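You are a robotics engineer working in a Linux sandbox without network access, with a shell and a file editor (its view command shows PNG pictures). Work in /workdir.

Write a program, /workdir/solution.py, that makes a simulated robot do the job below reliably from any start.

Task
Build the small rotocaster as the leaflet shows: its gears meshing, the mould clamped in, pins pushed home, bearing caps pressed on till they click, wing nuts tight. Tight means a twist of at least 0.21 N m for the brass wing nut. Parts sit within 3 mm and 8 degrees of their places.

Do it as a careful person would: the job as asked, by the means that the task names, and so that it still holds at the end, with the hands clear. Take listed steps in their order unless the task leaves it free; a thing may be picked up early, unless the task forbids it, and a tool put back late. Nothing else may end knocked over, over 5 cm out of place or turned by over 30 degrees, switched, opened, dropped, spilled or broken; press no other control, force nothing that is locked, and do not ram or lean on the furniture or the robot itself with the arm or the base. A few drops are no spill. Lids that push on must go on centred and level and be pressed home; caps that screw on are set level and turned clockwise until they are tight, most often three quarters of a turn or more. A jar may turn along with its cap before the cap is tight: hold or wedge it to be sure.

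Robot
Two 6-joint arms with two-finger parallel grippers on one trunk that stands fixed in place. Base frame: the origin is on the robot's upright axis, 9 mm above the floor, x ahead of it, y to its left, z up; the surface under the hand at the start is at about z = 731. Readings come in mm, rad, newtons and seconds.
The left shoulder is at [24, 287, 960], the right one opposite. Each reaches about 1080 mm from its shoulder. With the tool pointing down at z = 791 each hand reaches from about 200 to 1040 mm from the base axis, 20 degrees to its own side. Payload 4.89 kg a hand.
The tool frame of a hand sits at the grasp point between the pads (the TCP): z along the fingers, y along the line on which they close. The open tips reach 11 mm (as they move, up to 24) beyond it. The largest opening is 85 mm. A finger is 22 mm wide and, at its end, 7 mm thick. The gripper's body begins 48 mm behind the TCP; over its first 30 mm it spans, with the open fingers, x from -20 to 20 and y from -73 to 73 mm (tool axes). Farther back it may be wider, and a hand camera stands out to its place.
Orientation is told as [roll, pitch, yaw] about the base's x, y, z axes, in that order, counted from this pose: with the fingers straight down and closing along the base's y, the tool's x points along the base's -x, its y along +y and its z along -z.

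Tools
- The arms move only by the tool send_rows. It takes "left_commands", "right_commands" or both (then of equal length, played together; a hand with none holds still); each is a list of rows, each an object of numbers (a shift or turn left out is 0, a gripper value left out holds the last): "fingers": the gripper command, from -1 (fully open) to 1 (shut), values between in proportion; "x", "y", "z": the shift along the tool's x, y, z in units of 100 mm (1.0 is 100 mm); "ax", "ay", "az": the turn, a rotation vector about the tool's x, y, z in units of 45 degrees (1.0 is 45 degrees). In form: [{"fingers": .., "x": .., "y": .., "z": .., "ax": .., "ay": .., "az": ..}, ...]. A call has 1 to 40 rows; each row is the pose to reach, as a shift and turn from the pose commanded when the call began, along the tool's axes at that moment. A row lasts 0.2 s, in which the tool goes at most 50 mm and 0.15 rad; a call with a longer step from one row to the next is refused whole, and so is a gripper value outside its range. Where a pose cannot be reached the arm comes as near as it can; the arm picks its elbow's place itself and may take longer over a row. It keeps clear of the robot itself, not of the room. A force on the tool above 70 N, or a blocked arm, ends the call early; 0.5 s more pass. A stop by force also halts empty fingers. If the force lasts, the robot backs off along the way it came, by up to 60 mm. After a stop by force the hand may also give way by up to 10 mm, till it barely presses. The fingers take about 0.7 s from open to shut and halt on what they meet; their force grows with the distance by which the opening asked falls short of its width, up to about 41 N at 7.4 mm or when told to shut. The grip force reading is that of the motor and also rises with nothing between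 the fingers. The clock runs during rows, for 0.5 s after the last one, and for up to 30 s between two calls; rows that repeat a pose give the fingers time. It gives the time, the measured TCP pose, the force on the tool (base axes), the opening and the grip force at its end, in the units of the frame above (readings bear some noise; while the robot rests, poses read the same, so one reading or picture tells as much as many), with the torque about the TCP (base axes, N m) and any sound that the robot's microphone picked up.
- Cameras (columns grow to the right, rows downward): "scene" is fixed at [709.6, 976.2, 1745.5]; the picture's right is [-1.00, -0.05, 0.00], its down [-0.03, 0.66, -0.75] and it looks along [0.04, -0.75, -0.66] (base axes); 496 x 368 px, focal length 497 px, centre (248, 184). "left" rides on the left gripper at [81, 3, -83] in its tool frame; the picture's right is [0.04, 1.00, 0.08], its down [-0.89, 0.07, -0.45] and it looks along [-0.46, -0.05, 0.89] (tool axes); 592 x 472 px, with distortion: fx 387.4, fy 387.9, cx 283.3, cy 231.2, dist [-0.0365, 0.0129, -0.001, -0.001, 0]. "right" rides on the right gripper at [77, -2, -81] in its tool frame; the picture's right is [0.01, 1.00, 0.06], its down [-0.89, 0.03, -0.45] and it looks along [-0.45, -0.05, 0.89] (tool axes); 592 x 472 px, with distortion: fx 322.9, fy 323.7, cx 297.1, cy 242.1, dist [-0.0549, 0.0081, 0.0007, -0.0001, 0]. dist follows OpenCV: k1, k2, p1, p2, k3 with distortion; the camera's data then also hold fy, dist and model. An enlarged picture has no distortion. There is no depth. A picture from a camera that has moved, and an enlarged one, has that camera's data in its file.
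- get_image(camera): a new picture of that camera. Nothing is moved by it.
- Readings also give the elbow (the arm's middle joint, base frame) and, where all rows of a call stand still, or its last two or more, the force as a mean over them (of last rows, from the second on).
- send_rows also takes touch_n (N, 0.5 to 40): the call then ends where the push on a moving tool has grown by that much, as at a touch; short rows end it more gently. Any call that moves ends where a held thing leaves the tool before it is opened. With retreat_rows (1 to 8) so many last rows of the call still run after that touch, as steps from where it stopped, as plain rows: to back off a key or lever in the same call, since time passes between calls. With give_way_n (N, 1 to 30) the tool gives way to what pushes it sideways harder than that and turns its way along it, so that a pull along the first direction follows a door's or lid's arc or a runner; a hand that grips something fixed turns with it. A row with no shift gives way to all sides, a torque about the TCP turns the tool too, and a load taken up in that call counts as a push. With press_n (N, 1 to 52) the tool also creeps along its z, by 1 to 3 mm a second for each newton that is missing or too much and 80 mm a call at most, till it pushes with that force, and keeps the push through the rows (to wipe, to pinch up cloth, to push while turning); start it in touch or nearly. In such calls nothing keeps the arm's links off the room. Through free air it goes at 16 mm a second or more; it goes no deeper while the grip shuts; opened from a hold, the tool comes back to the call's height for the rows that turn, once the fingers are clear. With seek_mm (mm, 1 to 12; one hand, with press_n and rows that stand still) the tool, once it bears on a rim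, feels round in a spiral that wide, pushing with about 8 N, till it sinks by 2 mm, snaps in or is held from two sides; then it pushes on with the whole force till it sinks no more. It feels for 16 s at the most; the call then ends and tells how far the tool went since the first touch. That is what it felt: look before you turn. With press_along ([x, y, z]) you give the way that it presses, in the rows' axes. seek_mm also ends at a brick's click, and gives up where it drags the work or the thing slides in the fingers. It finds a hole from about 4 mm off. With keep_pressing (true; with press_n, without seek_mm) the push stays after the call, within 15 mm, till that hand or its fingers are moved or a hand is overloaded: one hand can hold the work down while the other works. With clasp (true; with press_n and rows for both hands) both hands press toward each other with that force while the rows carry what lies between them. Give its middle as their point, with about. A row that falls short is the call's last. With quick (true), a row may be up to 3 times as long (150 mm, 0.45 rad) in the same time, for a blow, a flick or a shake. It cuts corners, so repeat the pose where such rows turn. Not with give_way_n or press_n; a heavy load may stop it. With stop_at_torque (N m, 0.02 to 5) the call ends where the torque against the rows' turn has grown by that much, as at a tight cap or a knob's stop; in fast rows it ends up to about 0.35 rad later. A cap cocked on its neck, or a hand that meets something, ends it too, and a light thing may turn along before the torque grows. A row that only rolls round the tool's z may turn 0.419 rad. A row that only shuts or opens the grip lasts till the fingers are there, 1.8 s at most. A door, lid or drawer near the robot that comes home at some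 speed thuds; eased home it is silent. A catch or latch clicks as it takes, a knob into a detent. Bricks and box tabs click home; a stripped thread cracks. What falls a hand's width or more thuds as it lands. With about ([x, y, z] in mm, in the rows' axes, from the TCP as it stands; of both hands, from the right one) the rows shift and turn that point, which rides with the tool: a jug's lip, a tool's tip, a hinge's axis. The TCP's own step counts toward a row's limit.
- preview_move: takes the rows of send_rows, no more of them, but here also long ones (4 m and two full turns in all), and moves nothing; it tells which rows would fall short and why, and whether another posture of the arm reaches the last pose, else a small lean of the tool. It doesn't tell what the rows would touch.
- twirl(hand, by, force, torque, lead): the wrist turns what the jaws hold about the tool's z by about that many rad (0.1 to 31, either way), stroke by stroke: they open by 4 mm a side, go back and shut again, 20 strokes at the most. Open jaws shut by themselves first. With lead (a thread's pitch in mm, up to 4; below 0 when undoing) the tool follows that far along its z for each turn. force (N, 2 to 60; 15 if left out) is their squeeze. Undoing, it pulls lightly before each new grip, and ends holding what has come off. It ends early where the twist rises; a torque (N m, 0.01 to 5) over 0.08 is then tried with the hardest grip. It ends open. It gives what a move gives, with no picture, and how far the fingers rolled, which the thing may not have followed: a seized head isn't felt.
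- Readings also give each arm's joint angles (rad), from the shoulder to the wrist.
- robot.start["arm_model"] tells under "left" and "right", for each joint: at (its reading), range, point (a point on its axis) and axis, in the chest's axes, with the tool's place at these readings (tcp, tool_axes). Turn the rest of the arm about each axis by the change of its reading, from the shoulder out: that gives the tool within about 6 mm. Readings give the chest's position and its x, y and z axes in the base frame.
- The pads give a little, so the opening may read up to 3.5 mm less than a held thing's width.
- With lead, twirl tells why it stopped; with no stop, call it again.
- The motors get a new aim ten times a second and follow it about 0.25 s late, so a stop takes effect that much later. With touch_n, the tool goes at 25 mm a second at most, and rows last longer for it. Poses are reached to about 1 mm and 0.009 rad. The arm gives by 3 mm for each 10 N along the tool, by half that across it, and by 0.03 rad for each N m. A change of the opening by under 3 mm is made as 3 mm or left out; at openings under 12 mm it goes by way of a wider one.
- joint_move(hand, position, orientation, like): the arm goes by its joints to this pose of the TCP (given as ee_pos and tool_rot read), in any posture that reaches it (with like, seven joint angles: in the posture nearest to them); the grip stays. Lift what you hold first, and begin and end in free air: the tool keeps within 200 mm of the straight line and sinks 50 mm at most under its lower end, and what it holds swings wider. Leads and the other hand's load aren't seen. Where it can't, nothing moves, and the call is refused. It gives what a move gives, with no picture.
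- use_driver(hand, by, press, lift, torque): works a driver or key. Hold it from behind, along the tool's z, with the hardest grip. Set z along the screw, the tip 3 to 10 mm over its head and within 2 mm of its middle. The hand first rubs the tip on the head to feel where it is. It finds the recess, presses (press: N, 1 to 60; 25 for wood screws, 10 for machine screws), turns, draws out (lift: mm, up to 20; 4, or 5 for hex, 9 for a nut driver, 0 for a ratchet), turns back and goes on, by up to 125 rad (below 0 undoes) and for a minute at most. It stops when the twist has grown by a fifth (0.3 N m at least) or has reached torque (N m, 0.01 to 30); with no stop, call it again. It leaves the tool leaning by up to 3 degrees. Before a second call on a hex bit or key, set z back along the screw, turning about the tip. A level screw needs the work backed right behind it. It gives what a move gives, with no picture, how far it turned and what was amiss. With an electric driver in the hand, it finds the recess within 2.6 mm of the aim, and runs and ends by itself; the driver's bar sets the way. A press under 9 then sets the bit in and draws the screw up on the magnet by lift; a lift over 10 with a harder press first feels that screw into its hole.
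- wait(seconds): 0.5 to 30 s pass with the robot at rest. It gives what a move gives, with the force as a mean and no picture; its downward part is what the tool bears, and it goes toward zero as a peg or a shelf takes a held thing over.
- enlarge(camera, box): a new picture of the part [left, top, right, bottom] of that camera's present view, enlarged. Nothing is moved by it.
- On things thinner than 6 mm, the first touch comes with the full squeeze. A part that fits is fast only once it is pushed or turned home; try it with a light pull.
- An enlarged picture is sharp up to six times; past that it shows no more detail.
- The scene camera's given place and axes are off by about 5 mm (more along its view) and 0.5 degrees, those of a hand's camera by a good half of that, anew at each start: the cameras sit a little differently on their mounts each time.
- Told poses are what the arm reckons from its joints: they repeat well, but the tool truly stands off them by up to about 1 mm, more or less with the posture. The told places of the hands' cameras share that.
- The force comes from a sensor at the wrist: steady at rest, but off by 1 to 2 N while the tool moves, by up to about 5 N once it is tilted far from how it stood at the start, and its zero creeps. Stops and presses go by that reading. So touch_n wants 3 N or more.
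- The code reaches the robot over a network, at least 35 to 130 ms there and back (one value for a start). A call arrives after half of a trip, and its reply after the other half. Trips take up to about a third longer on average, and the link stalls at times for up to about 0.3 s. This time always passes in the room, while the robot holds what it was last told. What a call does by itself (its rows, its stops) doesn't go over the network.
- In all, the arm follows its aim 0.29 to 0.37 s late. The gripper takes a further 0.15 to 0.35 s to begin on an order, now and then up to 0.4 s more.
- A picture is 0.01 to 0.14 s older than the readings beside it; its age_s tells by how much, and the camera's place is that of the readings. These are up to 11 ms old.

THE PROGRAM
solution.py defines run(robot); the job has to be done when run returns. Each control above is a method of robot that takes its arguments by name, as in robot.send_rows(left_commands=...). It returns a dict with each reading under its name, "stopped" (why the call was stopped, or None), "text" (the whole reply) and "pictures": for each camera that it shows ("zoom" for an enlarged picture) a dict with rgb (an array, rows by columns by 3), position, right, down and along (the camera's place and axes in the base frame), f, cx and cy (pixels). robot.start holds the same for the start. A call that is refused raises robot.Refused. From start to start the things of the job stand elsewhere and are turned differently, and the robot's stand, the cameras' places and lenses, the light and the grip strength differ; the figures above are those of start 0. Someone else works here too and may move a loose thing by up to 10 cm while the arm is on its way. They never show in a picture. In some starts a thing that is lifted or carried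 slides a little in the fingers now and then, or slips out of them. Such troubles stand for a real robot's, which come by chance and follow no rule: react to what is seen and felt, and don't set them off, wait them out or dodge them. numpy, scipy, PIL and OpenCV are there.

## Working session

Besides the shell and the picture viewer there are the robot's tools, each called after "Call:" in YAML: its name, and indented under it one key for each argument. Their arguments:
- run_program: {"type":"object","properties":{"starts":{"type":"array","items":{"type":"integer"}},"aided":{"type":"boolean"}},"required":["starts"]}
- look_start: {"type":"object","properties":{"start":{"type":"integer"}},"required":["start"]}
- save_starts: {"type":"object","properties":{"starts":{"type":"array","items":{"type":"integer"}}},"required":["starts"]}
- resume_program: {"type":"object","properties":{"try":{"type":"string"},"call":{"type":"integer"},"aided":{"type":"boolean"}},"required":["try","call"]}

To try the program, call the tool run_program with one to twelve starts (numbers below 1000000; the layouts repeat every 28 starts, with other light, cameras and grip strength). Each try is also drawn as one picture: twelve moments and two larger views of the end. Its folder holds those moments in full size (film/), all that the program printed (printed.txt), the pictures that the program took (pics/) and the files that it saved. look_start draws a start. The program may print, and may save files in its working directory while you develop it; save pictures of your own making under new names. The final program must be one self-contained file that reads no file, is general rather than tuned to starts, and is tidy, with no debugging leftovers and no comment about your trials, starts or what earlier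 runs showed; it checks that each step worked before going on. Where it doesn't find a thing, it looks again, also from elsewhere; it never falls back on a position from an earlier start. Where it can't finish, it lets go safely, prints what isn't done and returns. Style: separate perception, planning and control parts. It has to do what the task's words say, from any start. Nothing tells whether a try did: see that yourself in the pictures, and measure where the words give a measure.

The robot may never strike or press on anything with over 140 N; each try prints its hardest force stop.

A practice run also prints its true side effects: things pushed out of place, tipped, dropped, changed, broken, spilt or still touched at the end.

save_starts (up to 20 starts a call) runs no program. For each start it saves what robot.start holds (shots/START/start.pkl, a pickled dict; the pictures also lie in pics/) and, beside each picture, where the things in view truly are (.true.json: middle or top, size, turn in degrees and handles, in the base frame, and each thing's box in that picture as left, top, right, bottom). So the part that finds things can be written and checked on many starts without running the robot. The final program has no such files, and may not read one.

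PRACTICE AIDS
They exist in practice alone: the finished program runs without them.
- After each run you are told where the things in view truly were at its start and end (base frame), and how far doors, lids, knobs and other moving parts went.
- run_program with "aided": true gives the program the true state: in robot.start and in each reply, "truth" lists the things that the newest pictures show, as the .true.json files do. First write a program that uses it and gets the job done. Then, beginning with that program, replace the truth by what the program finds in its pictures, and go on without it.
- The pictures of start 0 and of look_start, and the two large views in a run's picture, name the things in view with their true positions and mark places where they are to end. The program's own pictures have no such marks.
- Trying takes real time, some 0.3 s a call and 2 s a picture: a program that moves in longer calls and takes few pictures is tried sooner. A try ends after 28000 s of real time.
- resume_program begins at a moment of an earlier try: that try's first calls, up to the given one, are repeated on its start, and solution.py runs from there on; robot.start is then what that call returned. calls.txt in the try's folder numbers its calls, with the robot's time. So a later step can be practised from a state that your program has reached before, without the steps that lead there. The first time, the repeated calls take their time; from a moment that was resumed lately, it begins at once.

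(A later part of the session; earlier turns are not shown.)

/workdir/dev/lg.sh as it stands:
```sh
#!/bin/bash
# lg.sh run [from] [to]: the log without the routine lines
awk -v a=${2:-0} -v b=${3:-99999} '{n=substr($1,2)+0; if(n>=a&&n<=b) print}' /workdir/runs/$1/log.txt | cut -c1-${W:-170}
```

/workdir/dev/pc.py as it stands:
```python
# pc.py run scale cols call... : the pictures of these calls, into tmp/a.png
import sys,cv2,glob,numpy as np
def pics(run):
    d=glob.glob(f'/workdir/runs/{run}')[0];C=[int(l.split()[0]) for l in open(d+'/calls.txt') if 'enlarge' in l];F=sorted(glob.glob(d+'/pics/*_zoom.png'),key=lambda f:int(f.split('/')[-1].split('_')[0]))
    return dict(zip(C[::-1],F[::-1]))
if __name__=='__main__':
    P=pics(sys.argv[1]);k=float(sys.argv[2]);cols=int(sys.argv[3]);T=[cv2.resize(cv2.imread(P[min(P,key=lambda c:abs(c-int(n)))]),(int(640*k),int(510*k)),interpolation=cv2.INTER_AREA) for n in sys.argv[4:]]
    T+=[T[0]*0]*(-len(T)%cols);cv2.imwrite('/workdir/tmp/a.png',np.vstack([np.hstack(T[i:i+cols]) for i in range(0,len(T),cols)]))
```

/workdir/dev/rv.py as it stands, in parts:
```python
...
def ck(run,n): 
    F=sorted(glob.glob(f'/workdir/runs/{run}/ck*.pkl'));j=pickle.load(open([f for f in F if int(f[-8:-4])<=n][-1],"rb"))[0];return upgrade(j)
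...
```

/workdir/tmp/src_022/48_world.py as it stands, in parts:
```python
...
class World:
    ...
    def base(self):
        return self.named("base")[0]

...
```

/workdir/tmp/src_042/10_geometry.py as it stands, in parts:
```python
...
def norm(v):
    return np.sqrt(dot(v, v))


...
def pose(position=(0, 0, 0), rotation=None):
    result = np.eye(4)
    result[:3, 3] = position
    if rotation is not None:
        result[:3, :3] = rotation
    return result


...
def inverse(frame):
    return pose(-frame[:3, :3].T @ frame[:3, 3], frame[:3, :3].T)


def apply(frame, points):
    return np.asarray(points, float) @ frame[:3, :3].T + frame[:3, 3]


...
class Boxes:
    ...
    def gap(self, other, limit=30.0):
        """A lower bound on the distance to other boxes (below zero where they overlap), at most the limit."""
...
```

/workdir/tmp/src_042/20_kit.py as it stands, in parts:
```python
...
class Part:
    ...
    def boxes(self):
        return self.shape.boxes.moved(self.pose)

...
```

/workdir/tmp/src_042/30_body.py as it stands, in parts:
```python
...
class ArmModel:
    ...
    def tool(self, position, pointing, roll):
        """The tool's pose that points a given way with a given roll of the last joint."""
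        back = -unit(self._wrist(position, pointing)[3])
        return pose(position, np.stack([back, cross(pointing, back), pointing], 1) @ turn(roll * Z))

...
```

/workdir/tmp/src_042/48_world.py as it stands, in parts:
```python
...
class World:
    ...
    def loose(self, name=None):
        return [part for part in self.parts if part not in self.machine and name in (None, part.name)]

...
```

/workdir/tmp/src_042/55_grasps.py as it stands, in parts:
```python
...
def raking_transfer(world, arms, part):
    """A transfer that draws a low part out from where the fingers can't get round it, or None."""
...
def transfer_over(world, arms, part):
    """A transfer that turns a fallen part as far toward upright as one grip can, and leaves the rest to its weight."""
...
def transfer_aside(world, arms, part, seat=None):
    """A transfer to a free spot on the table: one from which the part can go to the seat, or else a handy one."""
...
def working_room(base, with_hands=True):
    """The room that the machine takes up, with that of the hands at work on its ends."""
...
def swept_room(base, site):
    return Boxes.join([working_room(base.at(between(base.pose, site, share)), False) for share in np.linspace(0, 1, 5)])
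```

```bash
cd /workdir/dev && export OMP_NUM_THREADS=1 OPENBLAS_NUM_THREADS=1 && cat > t2.py <<'E'
from rv import *
for n in (104,131,154):
    j=ck('042_start159',n);w=j.world
    print(n,w.floor,w.base.pose[:3,3],w.site[:3,3],w.moved)
    swept, taken = swept_room(w.base, w.site), working_room(w.base, with_hands=False)
    for p in w.loose('wing nut'): print(p.name,p.pose[:3,3],p.pose[2,:3],apply(inverse(w.base.pose),p.centre),p.boxes.gap(swept,2),p.boxes.gap(taken,2),p.boxes.gap(w.base.boxes))
p=min(w.loose('wing nut'),key=lambda p:norm(p.centre-w.base.centre))
t0=time.time();print(transfer_aside(w,j.arms,p),time.time()-t0)
t=transfer_over(w,j.arms,p);print(t and t.pick,time.time()-t0)
t=raking_transfer(w,j.arms,p);print(t and t.pick,time.time()-t0)
j=ck('042_start159',814);w=j.world;p=w.loose('wing nut')[0]
t=transfer_over(w,j.arms,p);print(t and t.pick,time.time()-t0)
t=raking_transfer(w,j.arms,p);print(t and t.pick,time.time()-t0)
E
python3 t2.py; grep -n "def gap" -A32 ../src/10_geometry.py; sed -n 1,140p ../src/20_kit.py
```

```text
104 747.3306813135779 [925.82 161.19 747.33] [740.   100.   747.33] ['inner frame', 'clamp bar', 'pin', 'long cap', 'short cap']
wing nut [724.57 131.88 747.51] [ 0. -0.  1.] [-17.95 202.57   7.69] -15.202855965415466 2 30.0
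wing nut [756.03 618.84 747.49] [-0.  0.  1.] [466.47 143.79   7.67] 2 2 30.0
131 747.3306813135779 [925.58 161.03 747.33] [740.   100.   747.33] ['inner frame', 'clamp bar', 'pin', 'long cap', 'short cap', 'wing nut']
wing nut [691.95   3.68 777.97] [0. 0. 1.] [-144.78  241.59   38.16] -45.683906995267066 2 30.0
wing nut [756.03 618.84 747.49] [-0.  0.  1.] [466.14 145.08   7.67] 2 2 30.0
154 747.3306813135779 [743.17  99.9  747.33] [740.   100.   747.33] ['inner frame', 'clamp bar', 'pin', 'long cap', 'short cap', 'wing nut']
wing nut [756.03 618.84 747.49] [-0.  0.  1.] [518.42  26.58   7.67] 2 2 30.0
Transfer(arm=<lib.Arm object at 0x7f76791a7950>, part=Part(name='wing nut', scale=np.float64(1.0017989391095232), pose=array([[  1.  ,  -0.07,   0.  , 756.03],
       [  0.07,   1.  ,  -0.  , 618.84],
       [ -0.  ,   0.  ,   1.  , 747.49],
       [  0.  ,   0.  ,   0.  ,   1.  ]])), grasp=Grasps(frames=array([[-1.  ,  0.  ,  0.  , -0.  ],
       [ 0.  ,  1.  , -0.  ,  0.  ],
       [-0.  , -0.  , -1.  , 25.99],
       [ 0.  ,  0.  ,  0.  ,  1.  ]]), widths=np.float64(13.824840000000002), costs=np.float64(1.5), points=array([0.  , 0.  , 4.01]), skews=np.float64(0.0)), pick=Station(frame=array([[  1.  ,  -0.07,   0.  , 756.03],
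       [  0.07,   1.  ,  -0.  , 618.84],
       [ -0.  ,   0.  ,   1.  , 747.49],
       [  0.  ,   0.  ,   0.  ,   1.  ]]), tool=array([[ -1.  ,  -0.07,  -0.  , 756.03],
       [ -0.07,   1.  ,   0.  , 618.84],
       [  0.  ,   0.  ,  -1.  , 773.48],
       [  0.  ,   0.  ,   0.  ,   1.  ]]), opening=np.float64(31.824840000000002), cost=np.float64(0.0075079433036151985)), put=Station(frame=array([[  0.87,  -0.5 ,   0.  , 760.  ],
       [  0.5 ,   0.87,   0.  , 625.  ],
       [  0.  ,   0.  ,   1.  , 747.33],
       [  0.  ,   0.  ,   0.  ,   1.  ]]), tool=array([[ -0.87,  -0.5 ,   0.  , 760.  ],
       [ -0.5 ,   0.87,   0.  , 625.  ],
       [ -0.  ,   0.  ,  -1.  , 773.32],
       [  0.  ,   0.  ,   0.  ,   1.  ]]), opening=np.float64(31.824840000000002), cost=np.float64(0.0001440482671434277)), seat=None, is_pressed=False) 0.16636109352111816
Station(frame=array([[  1.  ,  -0.07,   0.  , 756.03],
       [  0.07,   1.  ,  -0.  , 618.84],
       [ -0.  ,   0.  ,   1.  , 747.49],
       [  0.  ,   0.  ,   0.  ,   1.  ]]), tool=array([[ -1.  ,  -0.07,  -0.  , 756.03],
       [ -0.07,   1.  ,   0.  , 618.84],
       [  0.  ,   0.  ,  -1.  , 773.48],
       [  0.  ,   0.  ,   0.  ,   1.  ]]), opening=np.float64(31.824840000000002), cost=np.float64(0.0075079433036151985)) 0.27188539505004883
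Station(frame=array([[  1.  ,  -0.07,   0.  , 756.03],
       [  0.07,   1.  ,  -0.  , 618.84],
       [ -0.  ,   0.  ,   1.  , 747.49],
       [  0.  ,   0.  ,   0.  ,   1.  ]]), tool=array([[ -0.94,  -0.34,   0.  , 756.03],
       [ -0.34,   0.94,  -0.  , 618.84],
       [  0.  ,   0.  ,  -1.  , 789.33],
       [  0.  ,   0.  ,   0.  ,   1.  ]]), opening=2, cost=np.float64(0.0006567978796886751)) 0.3421437740325928
None 0.49873781204223633
None 1.235065221786499
142:    def gap(self, other, limit=30.0):
143-        """A lower bound on the distance to other boxes (below zero where they overlap), at most the limit."""
144-        spans = [np.einsum("nij,nj->ni", np.abs(b.axes), b.halves) + b.radii[:, None] for b in (self, other)]
145-        offsets = other.centres[None] - self.centres[:, None]
146-        i, j = np.nonzero((np.abs(offsets) < spans[0][:, None] + spans[1][None] + limit).all(-1))
147-        if not len(i):
148-            return limit
149-        a, b = self.axes[i].transpose(0, 2, 1), other.axes[j].transpose(0, 2, 1)
150-        crossed = cross(a[:, :, None], b[:, None]).reshape(-1, 9, 3) + 1e-7 * a[:, :1]
151-        lines = unit(np.concatenate([a, b, crossed, offsets[i, j, None] + 1e-7], 1))
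152-        apart = np.abs(dot(lines, offsets[i, j, None]))
153-        for boxes, k in ((self, i), (other, j)):
154-            apart -= dot(np.abs(lines @ boxes.axes[k]), boxes.halves[k, None]) + boxes.radii[k, None]
155-        return min(limit, apart.max(1).min())
156-
157-
158-@dataclass
159-class Solid:
160-    """A box, or a rod along its third axis. With no material it is a cut; a rough one has no edges to go by."""
161-    centre: np.ndarray
162-    axes: np.ndarray
163-    half: np.ndarray
164-    material: str
165-    rounding: float = 0.0
166-    is_rod: bool = False
167-    is_rough: bool = False
168-
169-
170-def box(xs, ys, zs, material=None, rounding=0.0, rotation=np.eye(3)):
171-    """A box between the given bounds; a single number is a width about zero."""
172-    bounds = np.array([(-v / 2, v / 2) if np.isscalar(v) else sorted(v) for v in (xs, ys, zs)], float)
173-    return Solid(bounds.mean(1), rotation, np.ptp(bounds, axis=1) / 2, material, rounding)
174-
# ======================================================================================================================
# The kit
# ======================================================================================================================
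# Each part is drawn as it stands in the machine: x along the base toward the crank, y toward the gears, z up.

SIDES = (1, -1)
HALF_TURN = turn(np.pi * Z)
UPSIDE_DOWN = turn(np.pi * X)


@dataclass
class Pinch:
    """A place where the pads can hold a part.

    It has a middle, a line of closing, a width, a cost for how poor it is, and the least depth of the tips beyond it.
    """
    point: tuple
    axis: np.ndarray
    width: float
    cost: float = 0.0
    depth: float = -2.5


@dataclass
class Kind:
    """A kind of part.

    Alike lists the turns that leave it the same, and the spacing is that of its edges' samples. Some kinds look the
    same upside down.
    """
    count: int
    solids: list
    pinches: list
    alike: tuple = ()
    spacing: float = 3.0
    hides_its_top: bool = False


def both_sides(make):
    return [item for side in SIDES for item in make(side)]


KIT = {
    "rest": Kind(
        2, [box(18, 156, (0, 108.8), "orange", 1.2)],
        [Pinch((0, y, 96), X, 18, abs(y) / 40) for y in (0, 30, -30, 62, -62)],
        (HALF_TURN,), 6, hides_its_top=True),
    "base": Kind(
        1, [box(340, 190, (0, 20), "pine", 0.8)] + both_sides(lambda s: [
            box((124 * s, 166 * s), 88, (20, 54), "pine", 0.8), box((135.5 * s, 154.5 * s), 57, (20, 54)),
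            rod((124 * s, 0, 41), s * X, 42, 9), box((40.5 * s, 59.5 * s), 157, (9, 20)),
            rod((145 * s, 36.3, 54), Z, 0.3, 8, "steel"), rod((145 * s, -36.3, 54), Z, 0.3, 8, "steel")]),
        [Pinch((145, y, 41), X, 42, abs(y) / 60) for y in (0, 30, -30)],
        (HALF_TURN,), 6),
    "upright": Kind(
        2, [box(18, 56, (0, 116), "pine", 1.2), box(18, 11, (105, 116), None, 1.2), rod((-9, 0, 21.6), X, 18, 9)]
        + both_sides(lambda s: [rod((0, 18 * s, 116), Z, 10, 6, "beech", 1.5)]),
        [Pinch((0, 0, 100), Y, 56), Pinch((0, 0, 94), X, 18, 0.2)]
        + both_sides(lambda s: [Pinch((0, 16 * s, 100), X, 18, 0.6)]),
        (HALF_TURN,)),
    "inner frame": Kind(
        1, [box(140, 108, (0, 12), "beech", 0.8), box(88, 52, (6, 12)),
            rod((0, -54, 12), -Y, 28, 8, "steel"), rod((0, 54, 12), Y, 46.5, 8, "steel"),
            rough(rod((0, 100.5, 12), Y, 5, 13, "brass")), rough(rod((0, 105.5, 12), Y, 2.5, 22, "brass"))]
        + both_sides(lambda s: [
            box(140, (40 * s, 54 * s), (12, 24), "beech", 0.8), box((56 * s, 70 * s), 80, (12, 24), "beech", 0.8),
            rod((0, 54 * s, 12), s * Y, 9, 16, "steel"), rod((0, 47 * s, 24), Z, 47.4, 6, "steel", 1)]),
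        both_sides(lambda s: [Pinch((63 * s, 0, 15.5), X, 14), Pinch((0, 47 * s, 52), Y, 6, 3),
                              Pinch((60 * s, 0, 12), Z, 24, 2)]),
        spacing=4),
    "outer frame": Kind(
        1, [box((156, 176), 8, (8, 16), "steel", 0.5), rough(box((-118, -110), (-10, 103), (1.2, 22.8), "black")),
            rod((-110, 92.7, 12), X, 86, 6, "steel"), rod((-24, 92.7, 12), X, 10, 12, "brass"),
            rough(rod((-14, 92.7, 12), X, 2.5, 22, "brass")), rough(rod((-11.5, 92.7, 12), X, 5, 13, "brass")),
            box((-97, -87), (80, 100), (5, 19), "steel", 0.5), box((-45, -35), (80, 100), (5, 19), "steel", 0.5)]
        + both_sides(lambda s: [
            box(210, (64 * s, 80 * s), (0, 24), "pine", 0.8), box((89 * s, 105 * s), 128, (0, 24), "pine", 0.8),
            box(9, (64 * s, 80 * s), (7.7, 24), None, 0.8), rod((105 * s, 0, 12), s * X, 51, 10, "steel"),
            rod((127 * s, 0, 12), s * X, 8, 18, "steel"), rod((15, 72 * s, 24), Z, 10, 6, "beech", 1.5),
            rod((-15, 72 * s, 24), Z, 10, 6, "beech", 1.5)]),
        [Pinch((14, 72, 12), Y, 16), Pinch((0, -72, 12), Y, 16, 0.3)]
        + both_sides(lambda s: [Pinch((97, 24 * s, 12), X, 16, 2)]),
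        spacing=4),
    "mould": Kind(
        1, [box(86, 50, (0, 46), "white", 1), rod((43, 0, 23), X, 8, 17.5, "black", 1)],
        [Pinch((x, 0, 36), Y, 50, abs(x) / 40) for x in (0, 18, -18, 31, -31)]
        + [Pinch((x, 14, 23), Z, 46, 1) for x in (0, -31)],
        hides_its_top=True),
    "clamp bar": Kind(
        1, [box(20, 120, (0, 12), "beech", 0.8)] + both_sides(lambda s: [rod((0, 47 * s, 0), Z, 12, 7.7)]),
        [Pinch((0, y, 6), X, 20, abs(y) / 30) for y in (0, 25, -25)] + [Pinch((0, 0, 6), Z, 12, 1)],
        (HALF_TURN,), hides_its_top=True),
    "crank": Kind(
        1, [box((0, 22), (-72, 12), 22, "black", 0.8), box((0, 20), 9, 9),
            rod((22, -60, 0), X, 34, 18, "orange", 3)],
        [Pinch((11, -39.5, 0), X, 22), Pinch((36, -60, 0), Y, 18, 1), Pinch((11, -30, 0), Z, 22, 2)]),
    "long cap": Kind(
        2, [box(18, 56, (0, 16), "blue", 0.6)] + both_sides(lambda s: [rod((0, 18 * s, 0), Z, 16, 7)]),
        [Pinch((0, 0, 8), Y, 56), Pinch((0, 0, 8), X, 18, 0.3)],
        (HALF_TURN,), 2, hides_its_top=True),
    "short cap": Kind(
        2, [box(44, 16, (0, 16), "yellow", 0.6)] + both_sides(lambda s: [rod((15 * s, 0, 0), Z, 16, 7)]),
        [Pinch((0, 0, 8), X, 44), Pinch((0, 0, 8), Y, 16, 0.3)],
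        (HALF_TURN,), 2, hides_its_top=True),
    "pin": Kind(
        2, [box((0, 26), 18, 18, "red", 2), rod((0, 0, 0), -X, 40, 8, "beech", 2)],
        [Pinch((14, 0, 0), Y, 18), Pinch((-7, 0, 0), X, 66, 3)],
        tuple(turn(k * np.pi / 2 * X) for k in (1, 2, 3)), 2),
    "wing nut": Kind(
        2, [rod((0, 0, 0), Z, 7, 13.8, "brass", 1), rod((0, 0, 0), Z, 7, 6.6)]
        + both_sides(lambda s: [box((9.3 * s, 14.2 * s), 3.4, (9, 15), "brass", 0.3),
                                rough(box((5.9 * s, 12.3 * s), 3.4, (2, 13), "brass", 0, turn(0.6 * s * Y)))]),
        [Pinch((0, 0, 4), Y, 13.8, 0, 0), Pinch((0, 0, 10), Y, 3.4, 1, 0), Pinch((0, 0, 12), X, 28.4, 3, 0)],
        (HALF_TURN,), 1.2),
}


@lru_cache(maxsize=64)
def shape_of(name, scale):
    return Shape(KIT[name].solids, scale, KIT[name].spacing)


@dataclass(eq=False)
class Part:
    """One part of the kit, where it is believed to be."""
    name: str
    scale: float
    pose: np.ndarray

    @property
    def kind(self):
        return KIT[self.name]

    @property
    def shape(self):
        return shape_of(self.name, round(self.scale, 4))

    @property
    def centre(self):
        return apply(self.pose, self.shape.centre)
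```

```bash
cd /workdir/dev && W=150 ./lg.sh 042_start163 540 640 | grep -vE "review (long|short|pin|inner|outer|clamp|crank|rest|upright)"; cat ../src/65_looking.py
```

```text
[540] measure 87 s97 o85 i93
[540] seated short cap [ 0.15 -0.47  0.16] [-1.67 -0.06  0.01]
[540] == built 12 t 1054 real 1131
[542] machine 0.83 2664 [-0.3   0.04  0.04  0.    0.   -0.  ]
[545] confirm mould 0.73
[548] grip mould left 0.05 0.32 0.0 10.03
[549] drawn [ 0.15 -0.54  2.86] False
[551]   thud
[552] SETBACK INJECTED drop of the mould
[552] == built 12 t 1081 real 1147
[552] dropped mould [746.26 -51.53 193.32]
[555] review wing nut 0.69 1.01 0.56
[555] machine 0.87 479 [-0.14  0.31  0.   -0.   -0.   -0.  ]
[562] machine 0.8 3590 [-0.01  0.13  0.02 -0.   -0.   -0.  ]
[562] review wing nut 0.87 1.61 0.34
[562] spot mould 0.8 1.25 [ 830.12 -195.68  764.1 ]
[568] stray mould 0.73 1.57 [ 830.03 -195.74   24.39] [-0.01 -1.    0.01] True
[570] confirm mould 0.87
[573] grip mould right 0.05 2.0 1.83 9.53
[574] drawn [-0.03  0.19  2.66] False
[579] == built 12 t 1139 real 1199 mould
[581] review wing nut 0.76 0.53 1.14
[581] review wing nut 0.79 0.54 1.74
[581] machine 0.86 804 [ 0.6   0.18 -0.    0.    0.    0.  ]
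[582]   thud
[587] machine 0.72 1758 [-0.89  0.05  0.   -0.   -0.   -0.  ]
[587] review wing nut 0.01 1.98 3.01
[587] gone wing nut 0.01 1.98
[587] spot mould 0.78 1.48 [ 692.78 -180.99  762.05]
[593] stray mould 0.74 1.29 [ 693.46 -181.28   22.53] [ 0.01 -0.01 -1.  ] True
[599] machine 0.82 1605 [ 0.71  0.12  0.01 -0.   -0.   -0.  ]
[599] review mould 0.86 1.31 0.74
[599] spot wing nut 0.24 1.19 [657.53  40.91 763.86]
[601] confirm mould 0.91
[604] grip mould left 0.05 0.17 0.0 0.84
[605] drawn [0.02 0.58 2.47] False
[609] measure 87 m73 o92 i94 s92 s97
[610] SETBACK the mould has slid too far in the fingers
[610] == built 12 t 1215 real 1274 wing nut
[616] confirm mould 0.84
[618] machine 0.79 1619 [0.06 0.08 0.02 0.   0.   0.  ]
[625] machine 0.69 1374 [-0.23 -0.22  0.02 -0.   -0.   -0.  ]
[625] spot wing nut 0.28 0.39 [817.56 -38.5  891.29]
[631] stray wing nut 0.02 1.56 [814.94 -40.69 155.55] [0.24 0.97 0.06] True
[633] confirm mould 0.68
[636] grip mould left 0.05 -0.1 0.0 10.32
[637] drawn [ 0.19 -0.14  2.75] False
# ======================================================================================================================
# Control: going places and looking
# ======================================================================================================================

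# Poses of the left tool, mirrored for the right one, from which the table is looked over: place and told angles.
SURVEY = [
    (735, 140, 1090, 0, 10, 0), (835, 150, 1055, 0, -3, 0), (840, 400, 1055, 0, -3, 0), (840, 650, 1055, 0, -3, 0),
    (735, 650, 1090, 0, 10, 0), (735, 390, 1090, 0, 10, 0), (640, 330, 980, 0, -45, 0), (740, 330, 990, 0, 0, 95),
    (760, 330, 990, 0, 0, 160), (740, 400, 990, -15, 0, -90), (760, 260, 1000, 25, 15, 0),
]


def survey(rig):
    """Looks the table over with both hands' cameras."""
    views = []
    for stop in SURVEY:
        ways = {}
        for arm in rig.arms:
            side = arm.model.side
            x, y, z, *angles = np.multiply(stop, (1, side, 1, side * DEG, DEG, side * DEG))
            goal = tool_down((x, y, z), *angles)
            ways[arm] = glide(arm.model, arm.aim, goal) + [goal] * 3
        if rig.follow(ways):
            raise Setback("an arm was stopped while the table was looked over")
        views += [arm.look() for arm in rig.arms]
    return views


class Scout:
    """Takes the arms from place to place, and keeps what is known of the parts up to date."""

    def __init__(self, arms, world):
        self.arms, self.world = arms, world

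    def try_travel(self, arm, goal, opening=None, roundabout=True):
        """Takes the arm to the goal if there is a clear way, and tells whether there was."""
        route = Surroundings(self.world, arm).route(goal, opening, roundabout)
        trace("route", self.world, arm, goal, opening, route)
        if route and (stopped := arm.follow(route, opening, rest=2)):
            raise Setback(f"the {arm.hand} arm was stopped on its way: {stopped}")
        return bool(route)

    def park(self, arm):
        goal = parking_pose(arm, self.world.floor)
        return norm(difference(goal, arm.aim)) < 5 or self.try_travel(arm, goal)

    def make_room(self, arm, tool):
        """Takes the other arm away if this one would come near it at a pose."""
        if arm.body(tool).gap(arm.other.body(), MARGIN) < MARGIN:
            self.park(arm.other)

    def travel(self, arm, goal, opening=None):
        """Takes the arm to the goal; unless there is a plain way, the other arm is first taken away."""
        if not self.try_travel(arm, goal, opening, roundabout=False):
            self.park(arm.other)
            if not self.try_travel(arm, goal, opening):
                raise Setback(f"there is no clear way for the {arm.hand} arm")

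    def face(self, arm, focus, distance, worth):
        """Takes the arm's camera to a good place to see a point from, and tells whether it got there."""
        poses = viewing_poses(self.world, arm, focus, distance, worth)
        return any(self.try_travel(arm, tool) for tool in itertools.islice(poses, 6))

    def look_round(self, focus, spread, distance, count=3):
        """Views from several sides of what lies within a spread about a point."""
        arm = min(self.arms, key=lambda arm: norm(arm.model.root - focus))
        self.park(arm.other)
        views, corners = [], focus + spread * np.r_[np.eye(3), -np.eye(3)]
        while len(views) < count:
            worth = searching_worth(self.world, focus, spread / 2, [view.eye for view in views])
            if not self.face(arm, focus, distance, worth):
                break
            views.append(arm.look(corners))
        return views

    def search(self, name, place):
        """Looks for a missing part round a place, and then closely at what seems to be it."""
        world = self.world
        views = self.look_round(np.r_[place[:2], world.floor + 35], 250, 400)
        trace("dump", world, name, place, views)
        if len(views) > 1:
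            world.review(views)
            if part := world.spot(name, views, place):
                top = np.r_[part.centre[:2], part.boxes.reach(Z) - 2]
                world.add_stray(part, self.look_round(top, 1.3 * part.shape.radius, 200 + part.shape.radius) or views)

    def inspect(self):
        """Looks the machine over from all sides."""
        self.world.review(self.look_round(self.world.base.centre + 90 * Z, 220, 400, count=4))

    def keep_track(self):
        """Glances about with both cameras, and looks for the parts that have gone, round where they were last."""
        world, views, sought = self.world, [arm.look() for arm in self.arms], []
        for part in world.loose():
            world.recheck(part, views)
        if not world.locate_machine(views):
            self.inspect()
        while part := next((lost for lost in world.lost if lost not in sought), None):
            sought.append(part)
            if part.name in world.missing() and len(sought) < 8:
                self.search(part.name, part.centre)
        world.lost = [part for part in world.lost if part.name in world.missing()]

    def search_all_over(self, name):
        """Looks for a missing part in one place after another, and tells whether it was found."""
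        count = len(self.world.loose(name))
        for place in self.world.table.spread_places():
            self.search(name, place)
            if len(self.world.loose(name)) > count:
                return True
        return False
```

```bash
cd /workdir/dev && sed -n 570,588p ../runs/042_start163/calls.txt | cut -c1-220; python3 pc.py 042_start163 .5 4 556 558 560 562 570 579 580 581 583 585 587; ls ../runs/042_start163/pics | sed -n '/^05[5-9]/p' | head -40 | tr '\n' ' '
```

```text
570 1120.5 s enlarge
571 1121.7 s send_rows
572 1123.9 s send_rows
573 1126.4 s send_rows
574 1128.4 s send_rows
575 1132.0 s send_rows
576 1133.4 s send_rows
577 1136.2 s send_rows
578 1137.8 s send_rows
579 1139.4 s send_rows
580 1139.4 s enlarge
581 1139.5 s enlarge
582 1142.7 s send_rows
583 1142.8 s enlarge
584 1146.3 s send_rows
585 1146.3 s enlarge
586 1150.8 s send_rows
587 1150.9 s enlarge
588 1164.4 s send_rows
057_zoom.json 057_zoom.png 058_zoom.json 058_zoom.png 059_zoom.json 059_zoom.png 
```

```bash
cd /workdir/dev && export OMP_NUM_THREADS=1 OPENBLAS_NUM_THREADS=1 && cat > t2.py <<'E'
from rv import *
for n in (552,579,610):
    j=ck('042_start163',n);w=j.world
    print(n,w.floor,w.base.pose[:3,3],w.site[:3,3],w.moved, w.table.edge[:3,3])
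    for p in w.loose()+w.lost: print(p.name,p.centre,p.pose[2,:3],p in w.lost)
    for a in j.arms: print(a.hand,a.tool[:3,3],a.tool[:3,2])
E
python3 t2.py
```

```text
552 739.3330389829207 [743.62 151.14 739.38] [743.62 151.14 739.38] ['inner frame', 'clamp bar', 'pin', 'long cap', 'wing nut', 'rest', 'mould', 'pin'] [607.5  270.   739.33]
mould [746.26 -51.53 932.65] [ 0.05 -0.01  1.  ] False
clamp bar [685.26 -99.96 745.33] [ 0. -0.  1.] False
crank [972.64 748.89 750.05] [-0. -0.  1.] False
wing nut [ 659.43 -174.84  746.83] [0. 0. 1.] False
wing nut [693.57 707.15 747.27] [-0.  0.  1.] False
left [749.  -53.4 955.4] [ 0.12 -0.05 -0.99]
right [ 466.2 -557.9 1067.6] [-0. -0. -1.]
579 739.3330389829207 [743.48 151.58 739.35] [743.48 151.58 739.35] ['inner frame', 'clamp bar', 'pin', 'long cap', 'wing nut', 'rest', 'mould', 'pin', 'mould'] [607.5  270.   739.33]
clamp bar [685.26 -99.96 745.33] [ 0. -0.  1.] False
crank [972.64 748.89 750.05] [-0. -0.  1.] False
wing nut [ 659.43 -174.84  746.83] [0. 0. 1.] False
wing nut [693.57 707.15 747.27] [-0.  0.  1.] False
mould [ 735.   -200.    773.41] [-0.07 -0.42  0.91] True
left [ 470.9  561.1 1067.9] [ 0. -0. -1.]
right [ 686.3 -153.8  814.4] [ 0.89 -0.16 -0.42]
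610 739.3330389829207 [744.66 151.99 739.53] [743.9  151.93 739.34] ['inner frame', 'clamp bar', 'pin', 'long cap', 'wing nut', 'rest', 'mould', 'pin', 'mould'] [607.5  270.   739.33]
clamp bar [685.26 -99.96 745.33] [ 0. -0.  1.] False
crank [972.64 748.89 750.05] [-0. -0.  1.] False
wing nut [693.57 707.15 747.27] [-0.  0.  1.] False
mould [744.21 153.8  912.92] [ 0.01 -0.02  1.  ] False
wing nut [ 659.43 -174.84  746.83] [0. 0. 1.] True
left [743.6 149.6 935.1] [ 0. -0. -1.]
right [596.9 107.7 951. ] [ 0.8   0.35 -0.48]
```

View /workdir/tmp/a.png

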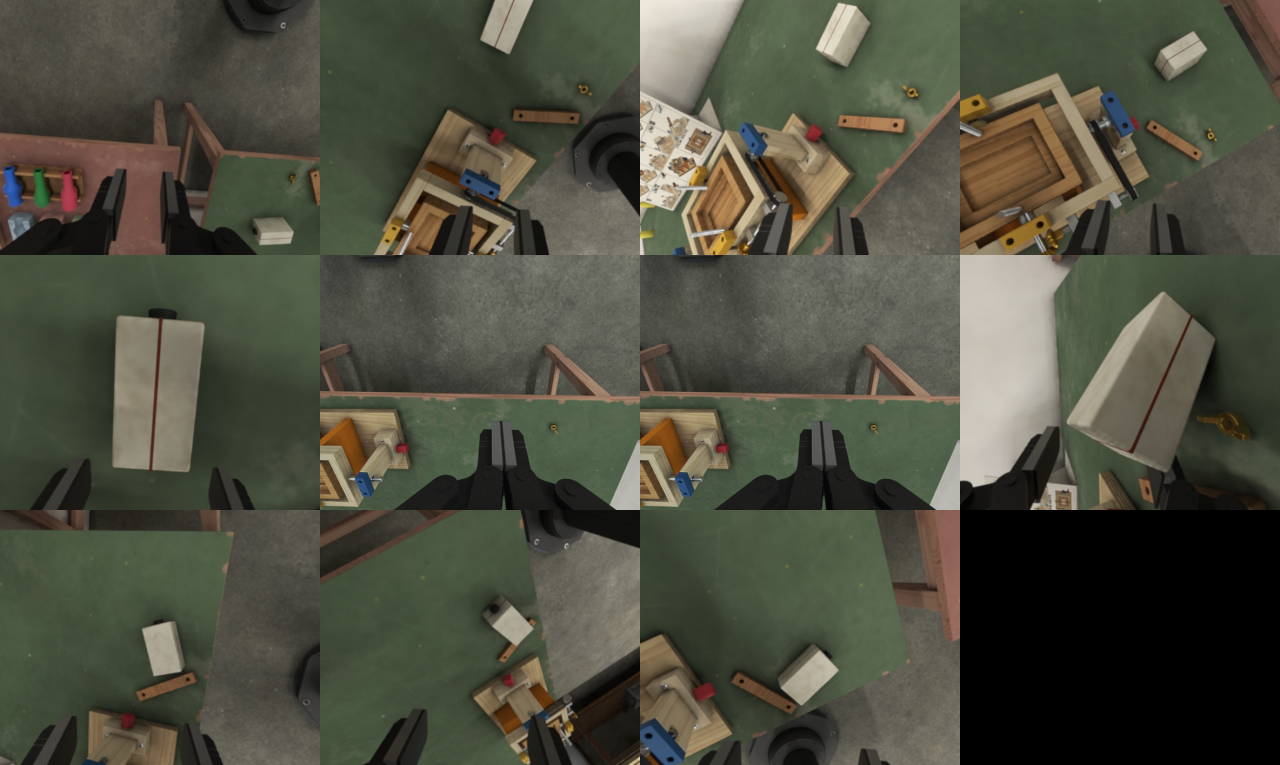

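```bash
cd /workdir/dev && W=150 ./lg.sh 042_start164 425 900 | grep -vE "review|machine" | uniq -f1 | head -120; python3 pc.py 042_start164 .5 4 441 443 445 447 449 775 806 807
```

```text
[428] measure 97 r85 b96 u94 p79
[428] seated rest [0.68 0.58 0.1 ] [ 0.32 -0.26  0.19]
[428] == built 5 t 837 real 940
[432] confirm rest 0.89
[435] grip rest right 0.14 0.58 0.0 9.8
[436] drawn [0.23 0.02 2.45] False
[437] stopped in row 19 (right hand): the held thing left the tool; the commanded pose is now th  thud
[437] SETBACK the rest has slipped out of the fingers
[437] == built 5 t 854 real 952
[437] dropped rest [748.73  46.94 158.32]
[447] spot rest 0.9 1.24 [750.43  91.26 771.87]
[453] stray rest 0.94 1.19 [750.54  91.44  42.4 ] [-0.96  0.03 -0.28] False
[459] spot rest 0.9 1.16 [750.36  91.8  771.49]
[465] stray rest 0.95 1.16 [750.5   91.57  42.18] [-0.96  0.03 -0.27] False
[471] spot rest 0.81 0.66 [750.57  91.18 772.71]
[477] stray rest 0.94 1.18 [750.45  91.55  42.34] [ 0.96 -0.03 -0.27] False
[484] spot rest 0.49 0.08 [724.68  79.66 913.8 ]
[491] stray rest 0.13 1.6 [723.06  81.29 186.86] [ 0.42 -0.14 -0.9 ] True
[497] spot rest 0.92 0.58 [750.53  91.24 771.45]
[503] stray rest 0.93 1.19 [750.5   91.7   42.17] [-0.96  0.03 -0.27] False
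[510] spot rest 0.85 0.46 [751.95  87.17 774.76]
[517] stray rest 0.96 1.07 [750.86  91.7   42.23] [0.96 0.03 0.27] False
[523] spot rest 0.91 1.03 [743.87 159.58 797.18]
[529] stray rest 0.92 1.08 [744.26 160.39  66.47] [-0.17  0.   -0.99] False
[535] spot rest 0.31 0.47 [724.97 209.64 818.06]
[541] stray rest 0.09 1.94 [724.47 208.75  88.62] [-0.65 -0.68 -0.36] False
[547] spot rest 0.47 0.45 [792.45 202.15 827.04]
[553] stray rest 0.04 1.5 [792.68 202.73  93.81] [ 0.06  0.73 -0.68] False
[559] spot rest 0.15 0.09 [762.51 447.31 912.52]
[565] spot rest 0.01 0.2 [648.11 438.48 748.9 ]
[565] SETBACK the rest wasn't found
[565] == built 5 t 1160 real 1229 rest
[573] spot rest 0.9 1.15 [750.36  91.4  771.74]
[579] stray rest 0.96 1.07 [750.58  91.8   41.98] [-0.97 -0.03  0.26] False
[585] spot rest 0.84 1.23 [750.35  91.44 771.52]
[591] stray rest 0.95 1.17 [750.53  91.44  41.97] [-0.96  0.03 -0.27] False
[597] spot rest 0.81 0.65 [750.41  91.23 772.9 ]
[603] stray rest 0.92 1.16 [750.65  91.64  42.14] [ 0.96 -0.03 -0.27] False
[610] spot rest 0.29 1.45 [ 783.85 -315.39  744.98]
[616] stray rest 0.27 1.77 [ 784.17 -315.31   15.03] [ 1.   -0.    0.01] False
[623] spot rest 0.91 0.79 [750.65  91.63 772.  ]
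[629] stray rest 0.97 1.09 [750.63  91.78  41.93] [ 0.97 -0.03 -0.26] False
[636] spot rest 0.71 0.2 [797.96 -14.03 880.72]
[642] stray rest 0.03 1.91 [795.81 -13.76 152.84] [-0.85 -0.43 -0.31] True
[649] spot rest 0.92 0.8 [743.81 159.78 796.93]
[655] stray rest 0.95 1.04 [743.89 159.84  66.57] [ 0.18 -0.    0.98] False
[661] spot rest 0.15 0.22 [995.74 249.77 819.53]
[667] spot rest 0.17 0.27 [1103.3   216.44  873.05]
[673] spot rest 0.03 0.16 [804.16 486.99 953.65]
[679] spot rest 0.5 0.07 [696.9  472.03 838.37]
[685] stray rest 0.0 2.01 [697.84 471.6  107.36] [-0.88 -0.03 -0.48] True
[685] SETBACK the rest wasn't found
[685] == built 5 t 1458 real 1506 rest
[693] spot rest 0.91 1.15 [750.33  91.53 771.61]
[699] stray rest 0.89 1.16 [750.75  91.55  41.89] [-0.96 -0.03  0.27] False
[705] spot rest 0.95 1.16 [750.56  91.66 771.61]
[711] stray rest 0.89 1.26 [750.64  91.61  42.16] [ 0.96 -0.03 -0.27] False
[717] spot rest 0.91 0.71 [750.28  91.1  772.74]
[723] stray rest 0.9 1.26 [750.62  91.6   42.09] [0.96 0.03 0.27] False
[730] spot rest 0.69 0.76 [740.83  83.48 781.46]
[737] stray rest 0.46 1.3 [744.76  88.46  47.92] [-0.98 -0.05  0.2 ] True
[737] == built 5 t 1582 real 1623
[742] confirm rest 0.61
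[742] SETBACK the rest has shifted
[742] == built 5 t 1598 real 1634
[746] confirm clamp bar 0.97
[749] grip clamp bar right -0.04 0.56 1.5 10.03
[750] drawn [0.31 0.08 0.97] False
[756] confirm clamp bar 0.97
[756] == built 5 t 1624 real 1656
[761] confirm rest 0.62
[765] SHORT left_ee_pos: [694.0, 32.1, 791.2] left_tool_rot: [0.0, 0.002, 2.695] left_joint angles: [0.368, 0.806, 0.0, 1.363, 2.173, 1.571, 3.063] le
[765] wiped [ 84.95  85.96 -14.3   -0.    -0.    -0.88] [-0.2 -1.   1.9]
[766] SHORT left_ee_pos: [599.9, 90.0, 816.3] left_tool_rot: [0.009, 0.0, 2.728] left_joint angles: [0.332, 0.56, 0.0, 1.74, 2.3, 1.562, 3.06] left ha
[766] == built 5 t 1650 real 1673 rest
[775] gone rest 0.17 0.54
[775] spot rest 0.84 1.43 [750.16  91.85 771.85]
[782] stray rest 0.86 1.7 [749.82  91.33  41.9 ] [-0.96  0.03 -0.28] True
[788] spot rest 0.83 1.55 [744.02 159.9  797.08]
[794] stray rest 0.86 1.18 [743.81 160.02  66.7 ] [-0.17 -0.   -0.99] True
[794] no route right 18.0 -78.55 [719.99 176.99 902.3 ]
[801] grip rest right 0.14 -2.01 0.0 22.03
[807] measure 89 r39 b91 u88 u87 p78
[807] SETBACK the rest wasn't seen in its seat
[807] == built 4 t 1757 real 1753 rest
[816] spot rest 0.83 1.43 [744.17 158.76 796.67]
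[822] stray rest 0.84 1.49 [744.06 158.65  66.62] [-0.14  0.    0.99] True
[822] no route right 18.0 -77.76 [720.22 172.86 902.63]
[829] grip rest right 0.14 -3.45 0.0 21.63
[836] measure 87 r36 b89 u86
[836] SETBACK the rest wasn't seen in its seat
[836] == built 4 t 1830 real 1804 rest
[845] spot rest 0.83 1.42 [744.  158.8 796.5]
[851] stray rest 0.84 1.3 [743.97 158.35  66.33] [-0.15  0.    0.99] True
[857] grip rest left 0.14 -1.11 0.0 13.36
[863] measure 90 r40 b93 u87 u86
[863] SETBACK the rest wasn't seen in its seat
[863] == built 4 t 1895 real 1853 rest
[872] spot rest 0.84 1.62 [744.14 159.14 796.39]
[878] stray rest 0.77 1.28 [744.37 158.81  66.5 ] [-0.15 -0.    0.99] True
[878] no route right 18.0 -74.37 [720.36 173.46 902.41]
[885] grip rest right 0.14 0.46 0.0 21.96
[891] measure 89 r34 b88 u91 u91 p74
[891] SETBACK the rest wasn't seen in its seat
[891] == built 4 t 1960 real 1902 rest
[900] spot rest 0.84 1.43 [744.35 158.77 796.14]
```

View /workdir/tmp/a.png

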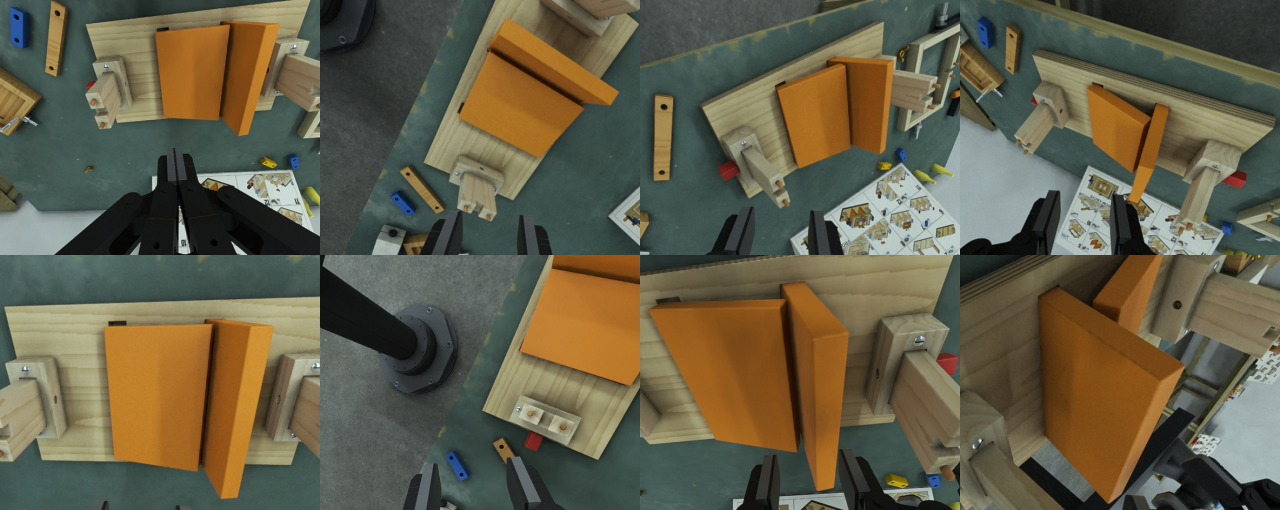

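```bash
cd /workdir/dev && W=150 ./lg.sh 042_start164 437 530 | grep -E "review rest" | head -12; grep -E "^\[765\]" ../runs/042_start164/log.txt | cut -c1-700; cat ../src/30_body.py | sed -n 1,93p; grep -n "def fitted_freely" -B2 -A40 ../src/46_strays.py
```

```text
[447] review rest 0.33 1.36 2.19
[459] review rest 0.39 1.14 2.64
[497] review rest 0.37 1.28 2.51
[510] review rest 0.59 0.53 14.11
[523] review rest 0.4 0.94 5.62
[765] SHORT left_ee_pos: [694.0, 32.1, 791.2] left_tool_rot: [0.0, 0.002, 2.695] left_joint angles: [0.368, 0.806, 0.0, 1.363, 2.173, 1.571, 3.063] left hand out of reach, approached as far as the arm can: row 12 (row 12: joint 6 at its end (1 is at the shoulder); short by 3.0 mm and 0.017 rad) right_ee_pos: [469.8, -559.2, 1060.9] right_tool_rot: [-0.003, -0.002, 0.0] right_joint angles: [-0.641, -0.175, 0.0, 1.939, 1.768, 1.573, -0.641]
[765] wiped [ 84.95  85.96 -14.3   -0.    -0.    -0.88] [-0.2 -1.   1.9]
# ======================================================================================================================
# The robot's body
# ======================================================================================================================

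HANDS = {"left": 1, "right": -1}
WIDEST = 85.2
UPPER_ARM, FOREARM, WRIST_OFFSET, WRIST_LINK, HAND_LENGTH = 425, 392, 134, 100, 242
PITCH_LIMIT, ROLL_LIMIT = 4.72, 2.97


def tip_reach(width):
    """How far the finger tips reach beyond the TCP at an opening."""
    return np.sqrt(57.5 ** 2 - (width / 2 - 5.6) ** 2) - 33.5


def finger_link(side, start, end, breadth, thickness):
    start, end = (np.array([0, side * y, z]) for y, z in (start, end))
    along = unit(end - start)
    return Solid((start + end) / 2, np.c_[X, cross(along, X), along],
                 np.array([breadth, thickness, norm(end - start) + thickness / 2]) / 2, "black")


@lru_cache(maxsize=None)
def gripper_boxes(width):
    """The gripper at a whole-numbered opening, in the tool's frame."""
    tip, pad = tip_reach(width), width / 2
    knuckle = (57.6 + 0.072 * width, -61 - 0.3 * width)
    return Boxes.of(both_sides(lambda s: [
        box(22, (s * pad, s * (pad + 7.5)), (tip - 37.5, tip)),
        box(15, (s * (pad + 7), s * (pad + 14)), (tip - 42, tip - 5.5)),
        box(27, (s * (pad + 2), s * (pad + 33)), (tip - 57, tip - 41)),
        finger_link(s, (13.2, -77), (pad + 7.6, tip - 44), 39, 12),
        finger_link(s, (pad + 26.5, tip - 50), knuckle, 27, 12),
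        finger_link(s, (30, -84), knuckle, 27, 14)]) + [
        box(40, 48, (-62, -48)), box((-34, 34), 84, (-100, -60)), box(76, 76, (-150, -100)),
        box((-58, -30), 38, (-121, -81)), box((68, 106), 38, (-116, -74)), box((30, 90), 24, (-135, -95))])


def tool_down(position, roll=0.0, pitch=0.0, yaw=0.0):
    """The tool's pose for angles as the robot tells them."""
    return pose(position, turn(yaw * Z) @ turn(pitch * Y) @ turn(roll * X) @ np.diag([-1.0, 1, -1]))


class ArmModel:
    """The kinematics of one arm, with its elbow up. Its methods but links take one pose or an array of them."""

    def __init__(self, hand, start):
        self.side = HANDS[hand]
        self.root = np.add(start["chest position"], start["arm_model"][hand]["point"][0])

    def _wrist(self, position, pointing):
        """The wrist, the arm's heading, its sideways direction and the fifth axis, shortened near the singularity."""
        wrist = position - HAND_LENGTH * pointing - self.root
        swing = np.arcsin(WRIST_OFFSET / np.maximum(norm(wrist[..., :2]), WRIST_OFFSET))
        angle = (np.arctan2(wrist[..., 1], wrist[..., 0]) + self.side * swing)[..., None]
        ahead, aside = np.cos(angle) * X + np.sin(angle) * Y, np.cos(angle) * Y - np.sin(angle) * X
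        return wrist, ahead, aside, cross(pointing, aside)

    def tool(self, position, pointing, roll):
        """The tool's pose that points a given way with a given roll of the last joint."""
        back = -unit(self._wrist(position, pointing)[3])
        return pose(position, np.stack([back, cross(pointing, back), pointing], 1) @ turn(roll * Z))

    def roll(self, tool):
        fifth = self._wrist(tool[..., :3, 3], tool[..., :3, 2])[3]
        return np.arctan2(dot(tool[..., :3, 1], fifth), -dot(tool[..., :3, 0], fifth))

    def slack(self, tool):
        """How much farther the arm could stretch; below zero where it can't take the pose or would meet itself."""
        pointing, roll = tool[..., :3, 2], self.roll(tool)
        wrist, ahead, aside, fifth = self._wrist(tool[..., :3, 3], pointing)
        bend = wrist - WRIST_LINK * unit(fifth)
        span = np.hypot(dot(bend, ahead), bend[..., 2])
        pitch = (np.arctan2(dot(bend, ahead), bend[..., 2]) + np.arctan2(fifth[..., 2], dot(fifth, ahead))
                 + np.arccos(np.clip((FOREARM ** 2 + span ** 2 - UPPER_ARM ** 2) / (2 * FOREARM * span), -1, 1)))
        sound = ((norm(fifth) > 0.45) & (dot(unit(fifth), Z) > -0.8) & (pointing[..., 2] < 0.04) & (span > 260)
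                 & (dot(bend, ahead) > 130) & (pitch < PITCH_LIMIT) & (np.abs(roll) < ROLL_LIMIT)
                 & (self.side * dot(pointing, aside) < 0.73 - 0.07 * np.cos(roll)))
        return np.where(sound, UPPER_ARM + FOREARM - 6 - span, -np.inf)

    def links(self, tool):
        pointing = tool[:3, 2]
        wrist, ahead, aside, fifth = self._wrist(tool[:3, 3], pointing)
        inward = -self.side * aside
        bend = wrist - WRIST_LINK * unit(fifth) - WRIST_OFFSET * inward
        rise = np.arctan2(bend[2], bend @ ahead) + np.arccos(
            min(1, (UPPER_ARM ** 2 + bend @ bend - FOREARM ** 2) / (2 * UPPER_ARM * norm(bend))))
        elbow = UPPER_ARM * (np.cos(rise) * ahead + np.sin(rise) * Z)
        ends = self.root + np.array([
            (138 * inward, elbow + 138 * inward), (elbow + 160 * inward, elbow), (elbow, bend),
            (bend - 20 * inward, bend + WRIST_OFFSET * inward), (wrist - 125 * unit(fifth), wrist),
            (wrist - 25 * pointing, wrist + 80 * pointing)])
        return Boxes.capsules(ends[:, 0], ends[:, 1], (62, 62, 48, 44, 44, 44))
127-
128-
129:def fitted_freely(part, views, known, floor):
130-    """A copy of the part, fitted to the views in all six ways: (quality of the fit, edges in view, part)."""
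131-    part = part.at(part.pose)
132-    guess = Guess([part], (8, 8, 8, 0.2, 0.2, 0.2))
133-    fit([guess], views, known, np.geomspace(np.clip(part.shape.radius / 12, 3, 10), 1.2, 9), floor)
134-    part = plug_checked(part, views, known)
135-    return guess.agreement * colour_match(part, views, known), guess.sought / len(part.shape.edges), part
136-
137-
138-def best_free_fit(part, frames, views, known, floor):
139-    """The best fit from among the poses, and from all quarter turns of the best: (quality, edges in view, part)."""
140-    for _ in range(2):
141-        best = max((fitted_freely(part.at(frame), views, known, floor) for frame in frames),
142-                   key=lambda entry: entry[0] * entry[1] ** 0.25)
143-        frames = varied(part.shape, [best[2].pose], CUBE_TURNS)[0]
144-    return best
```

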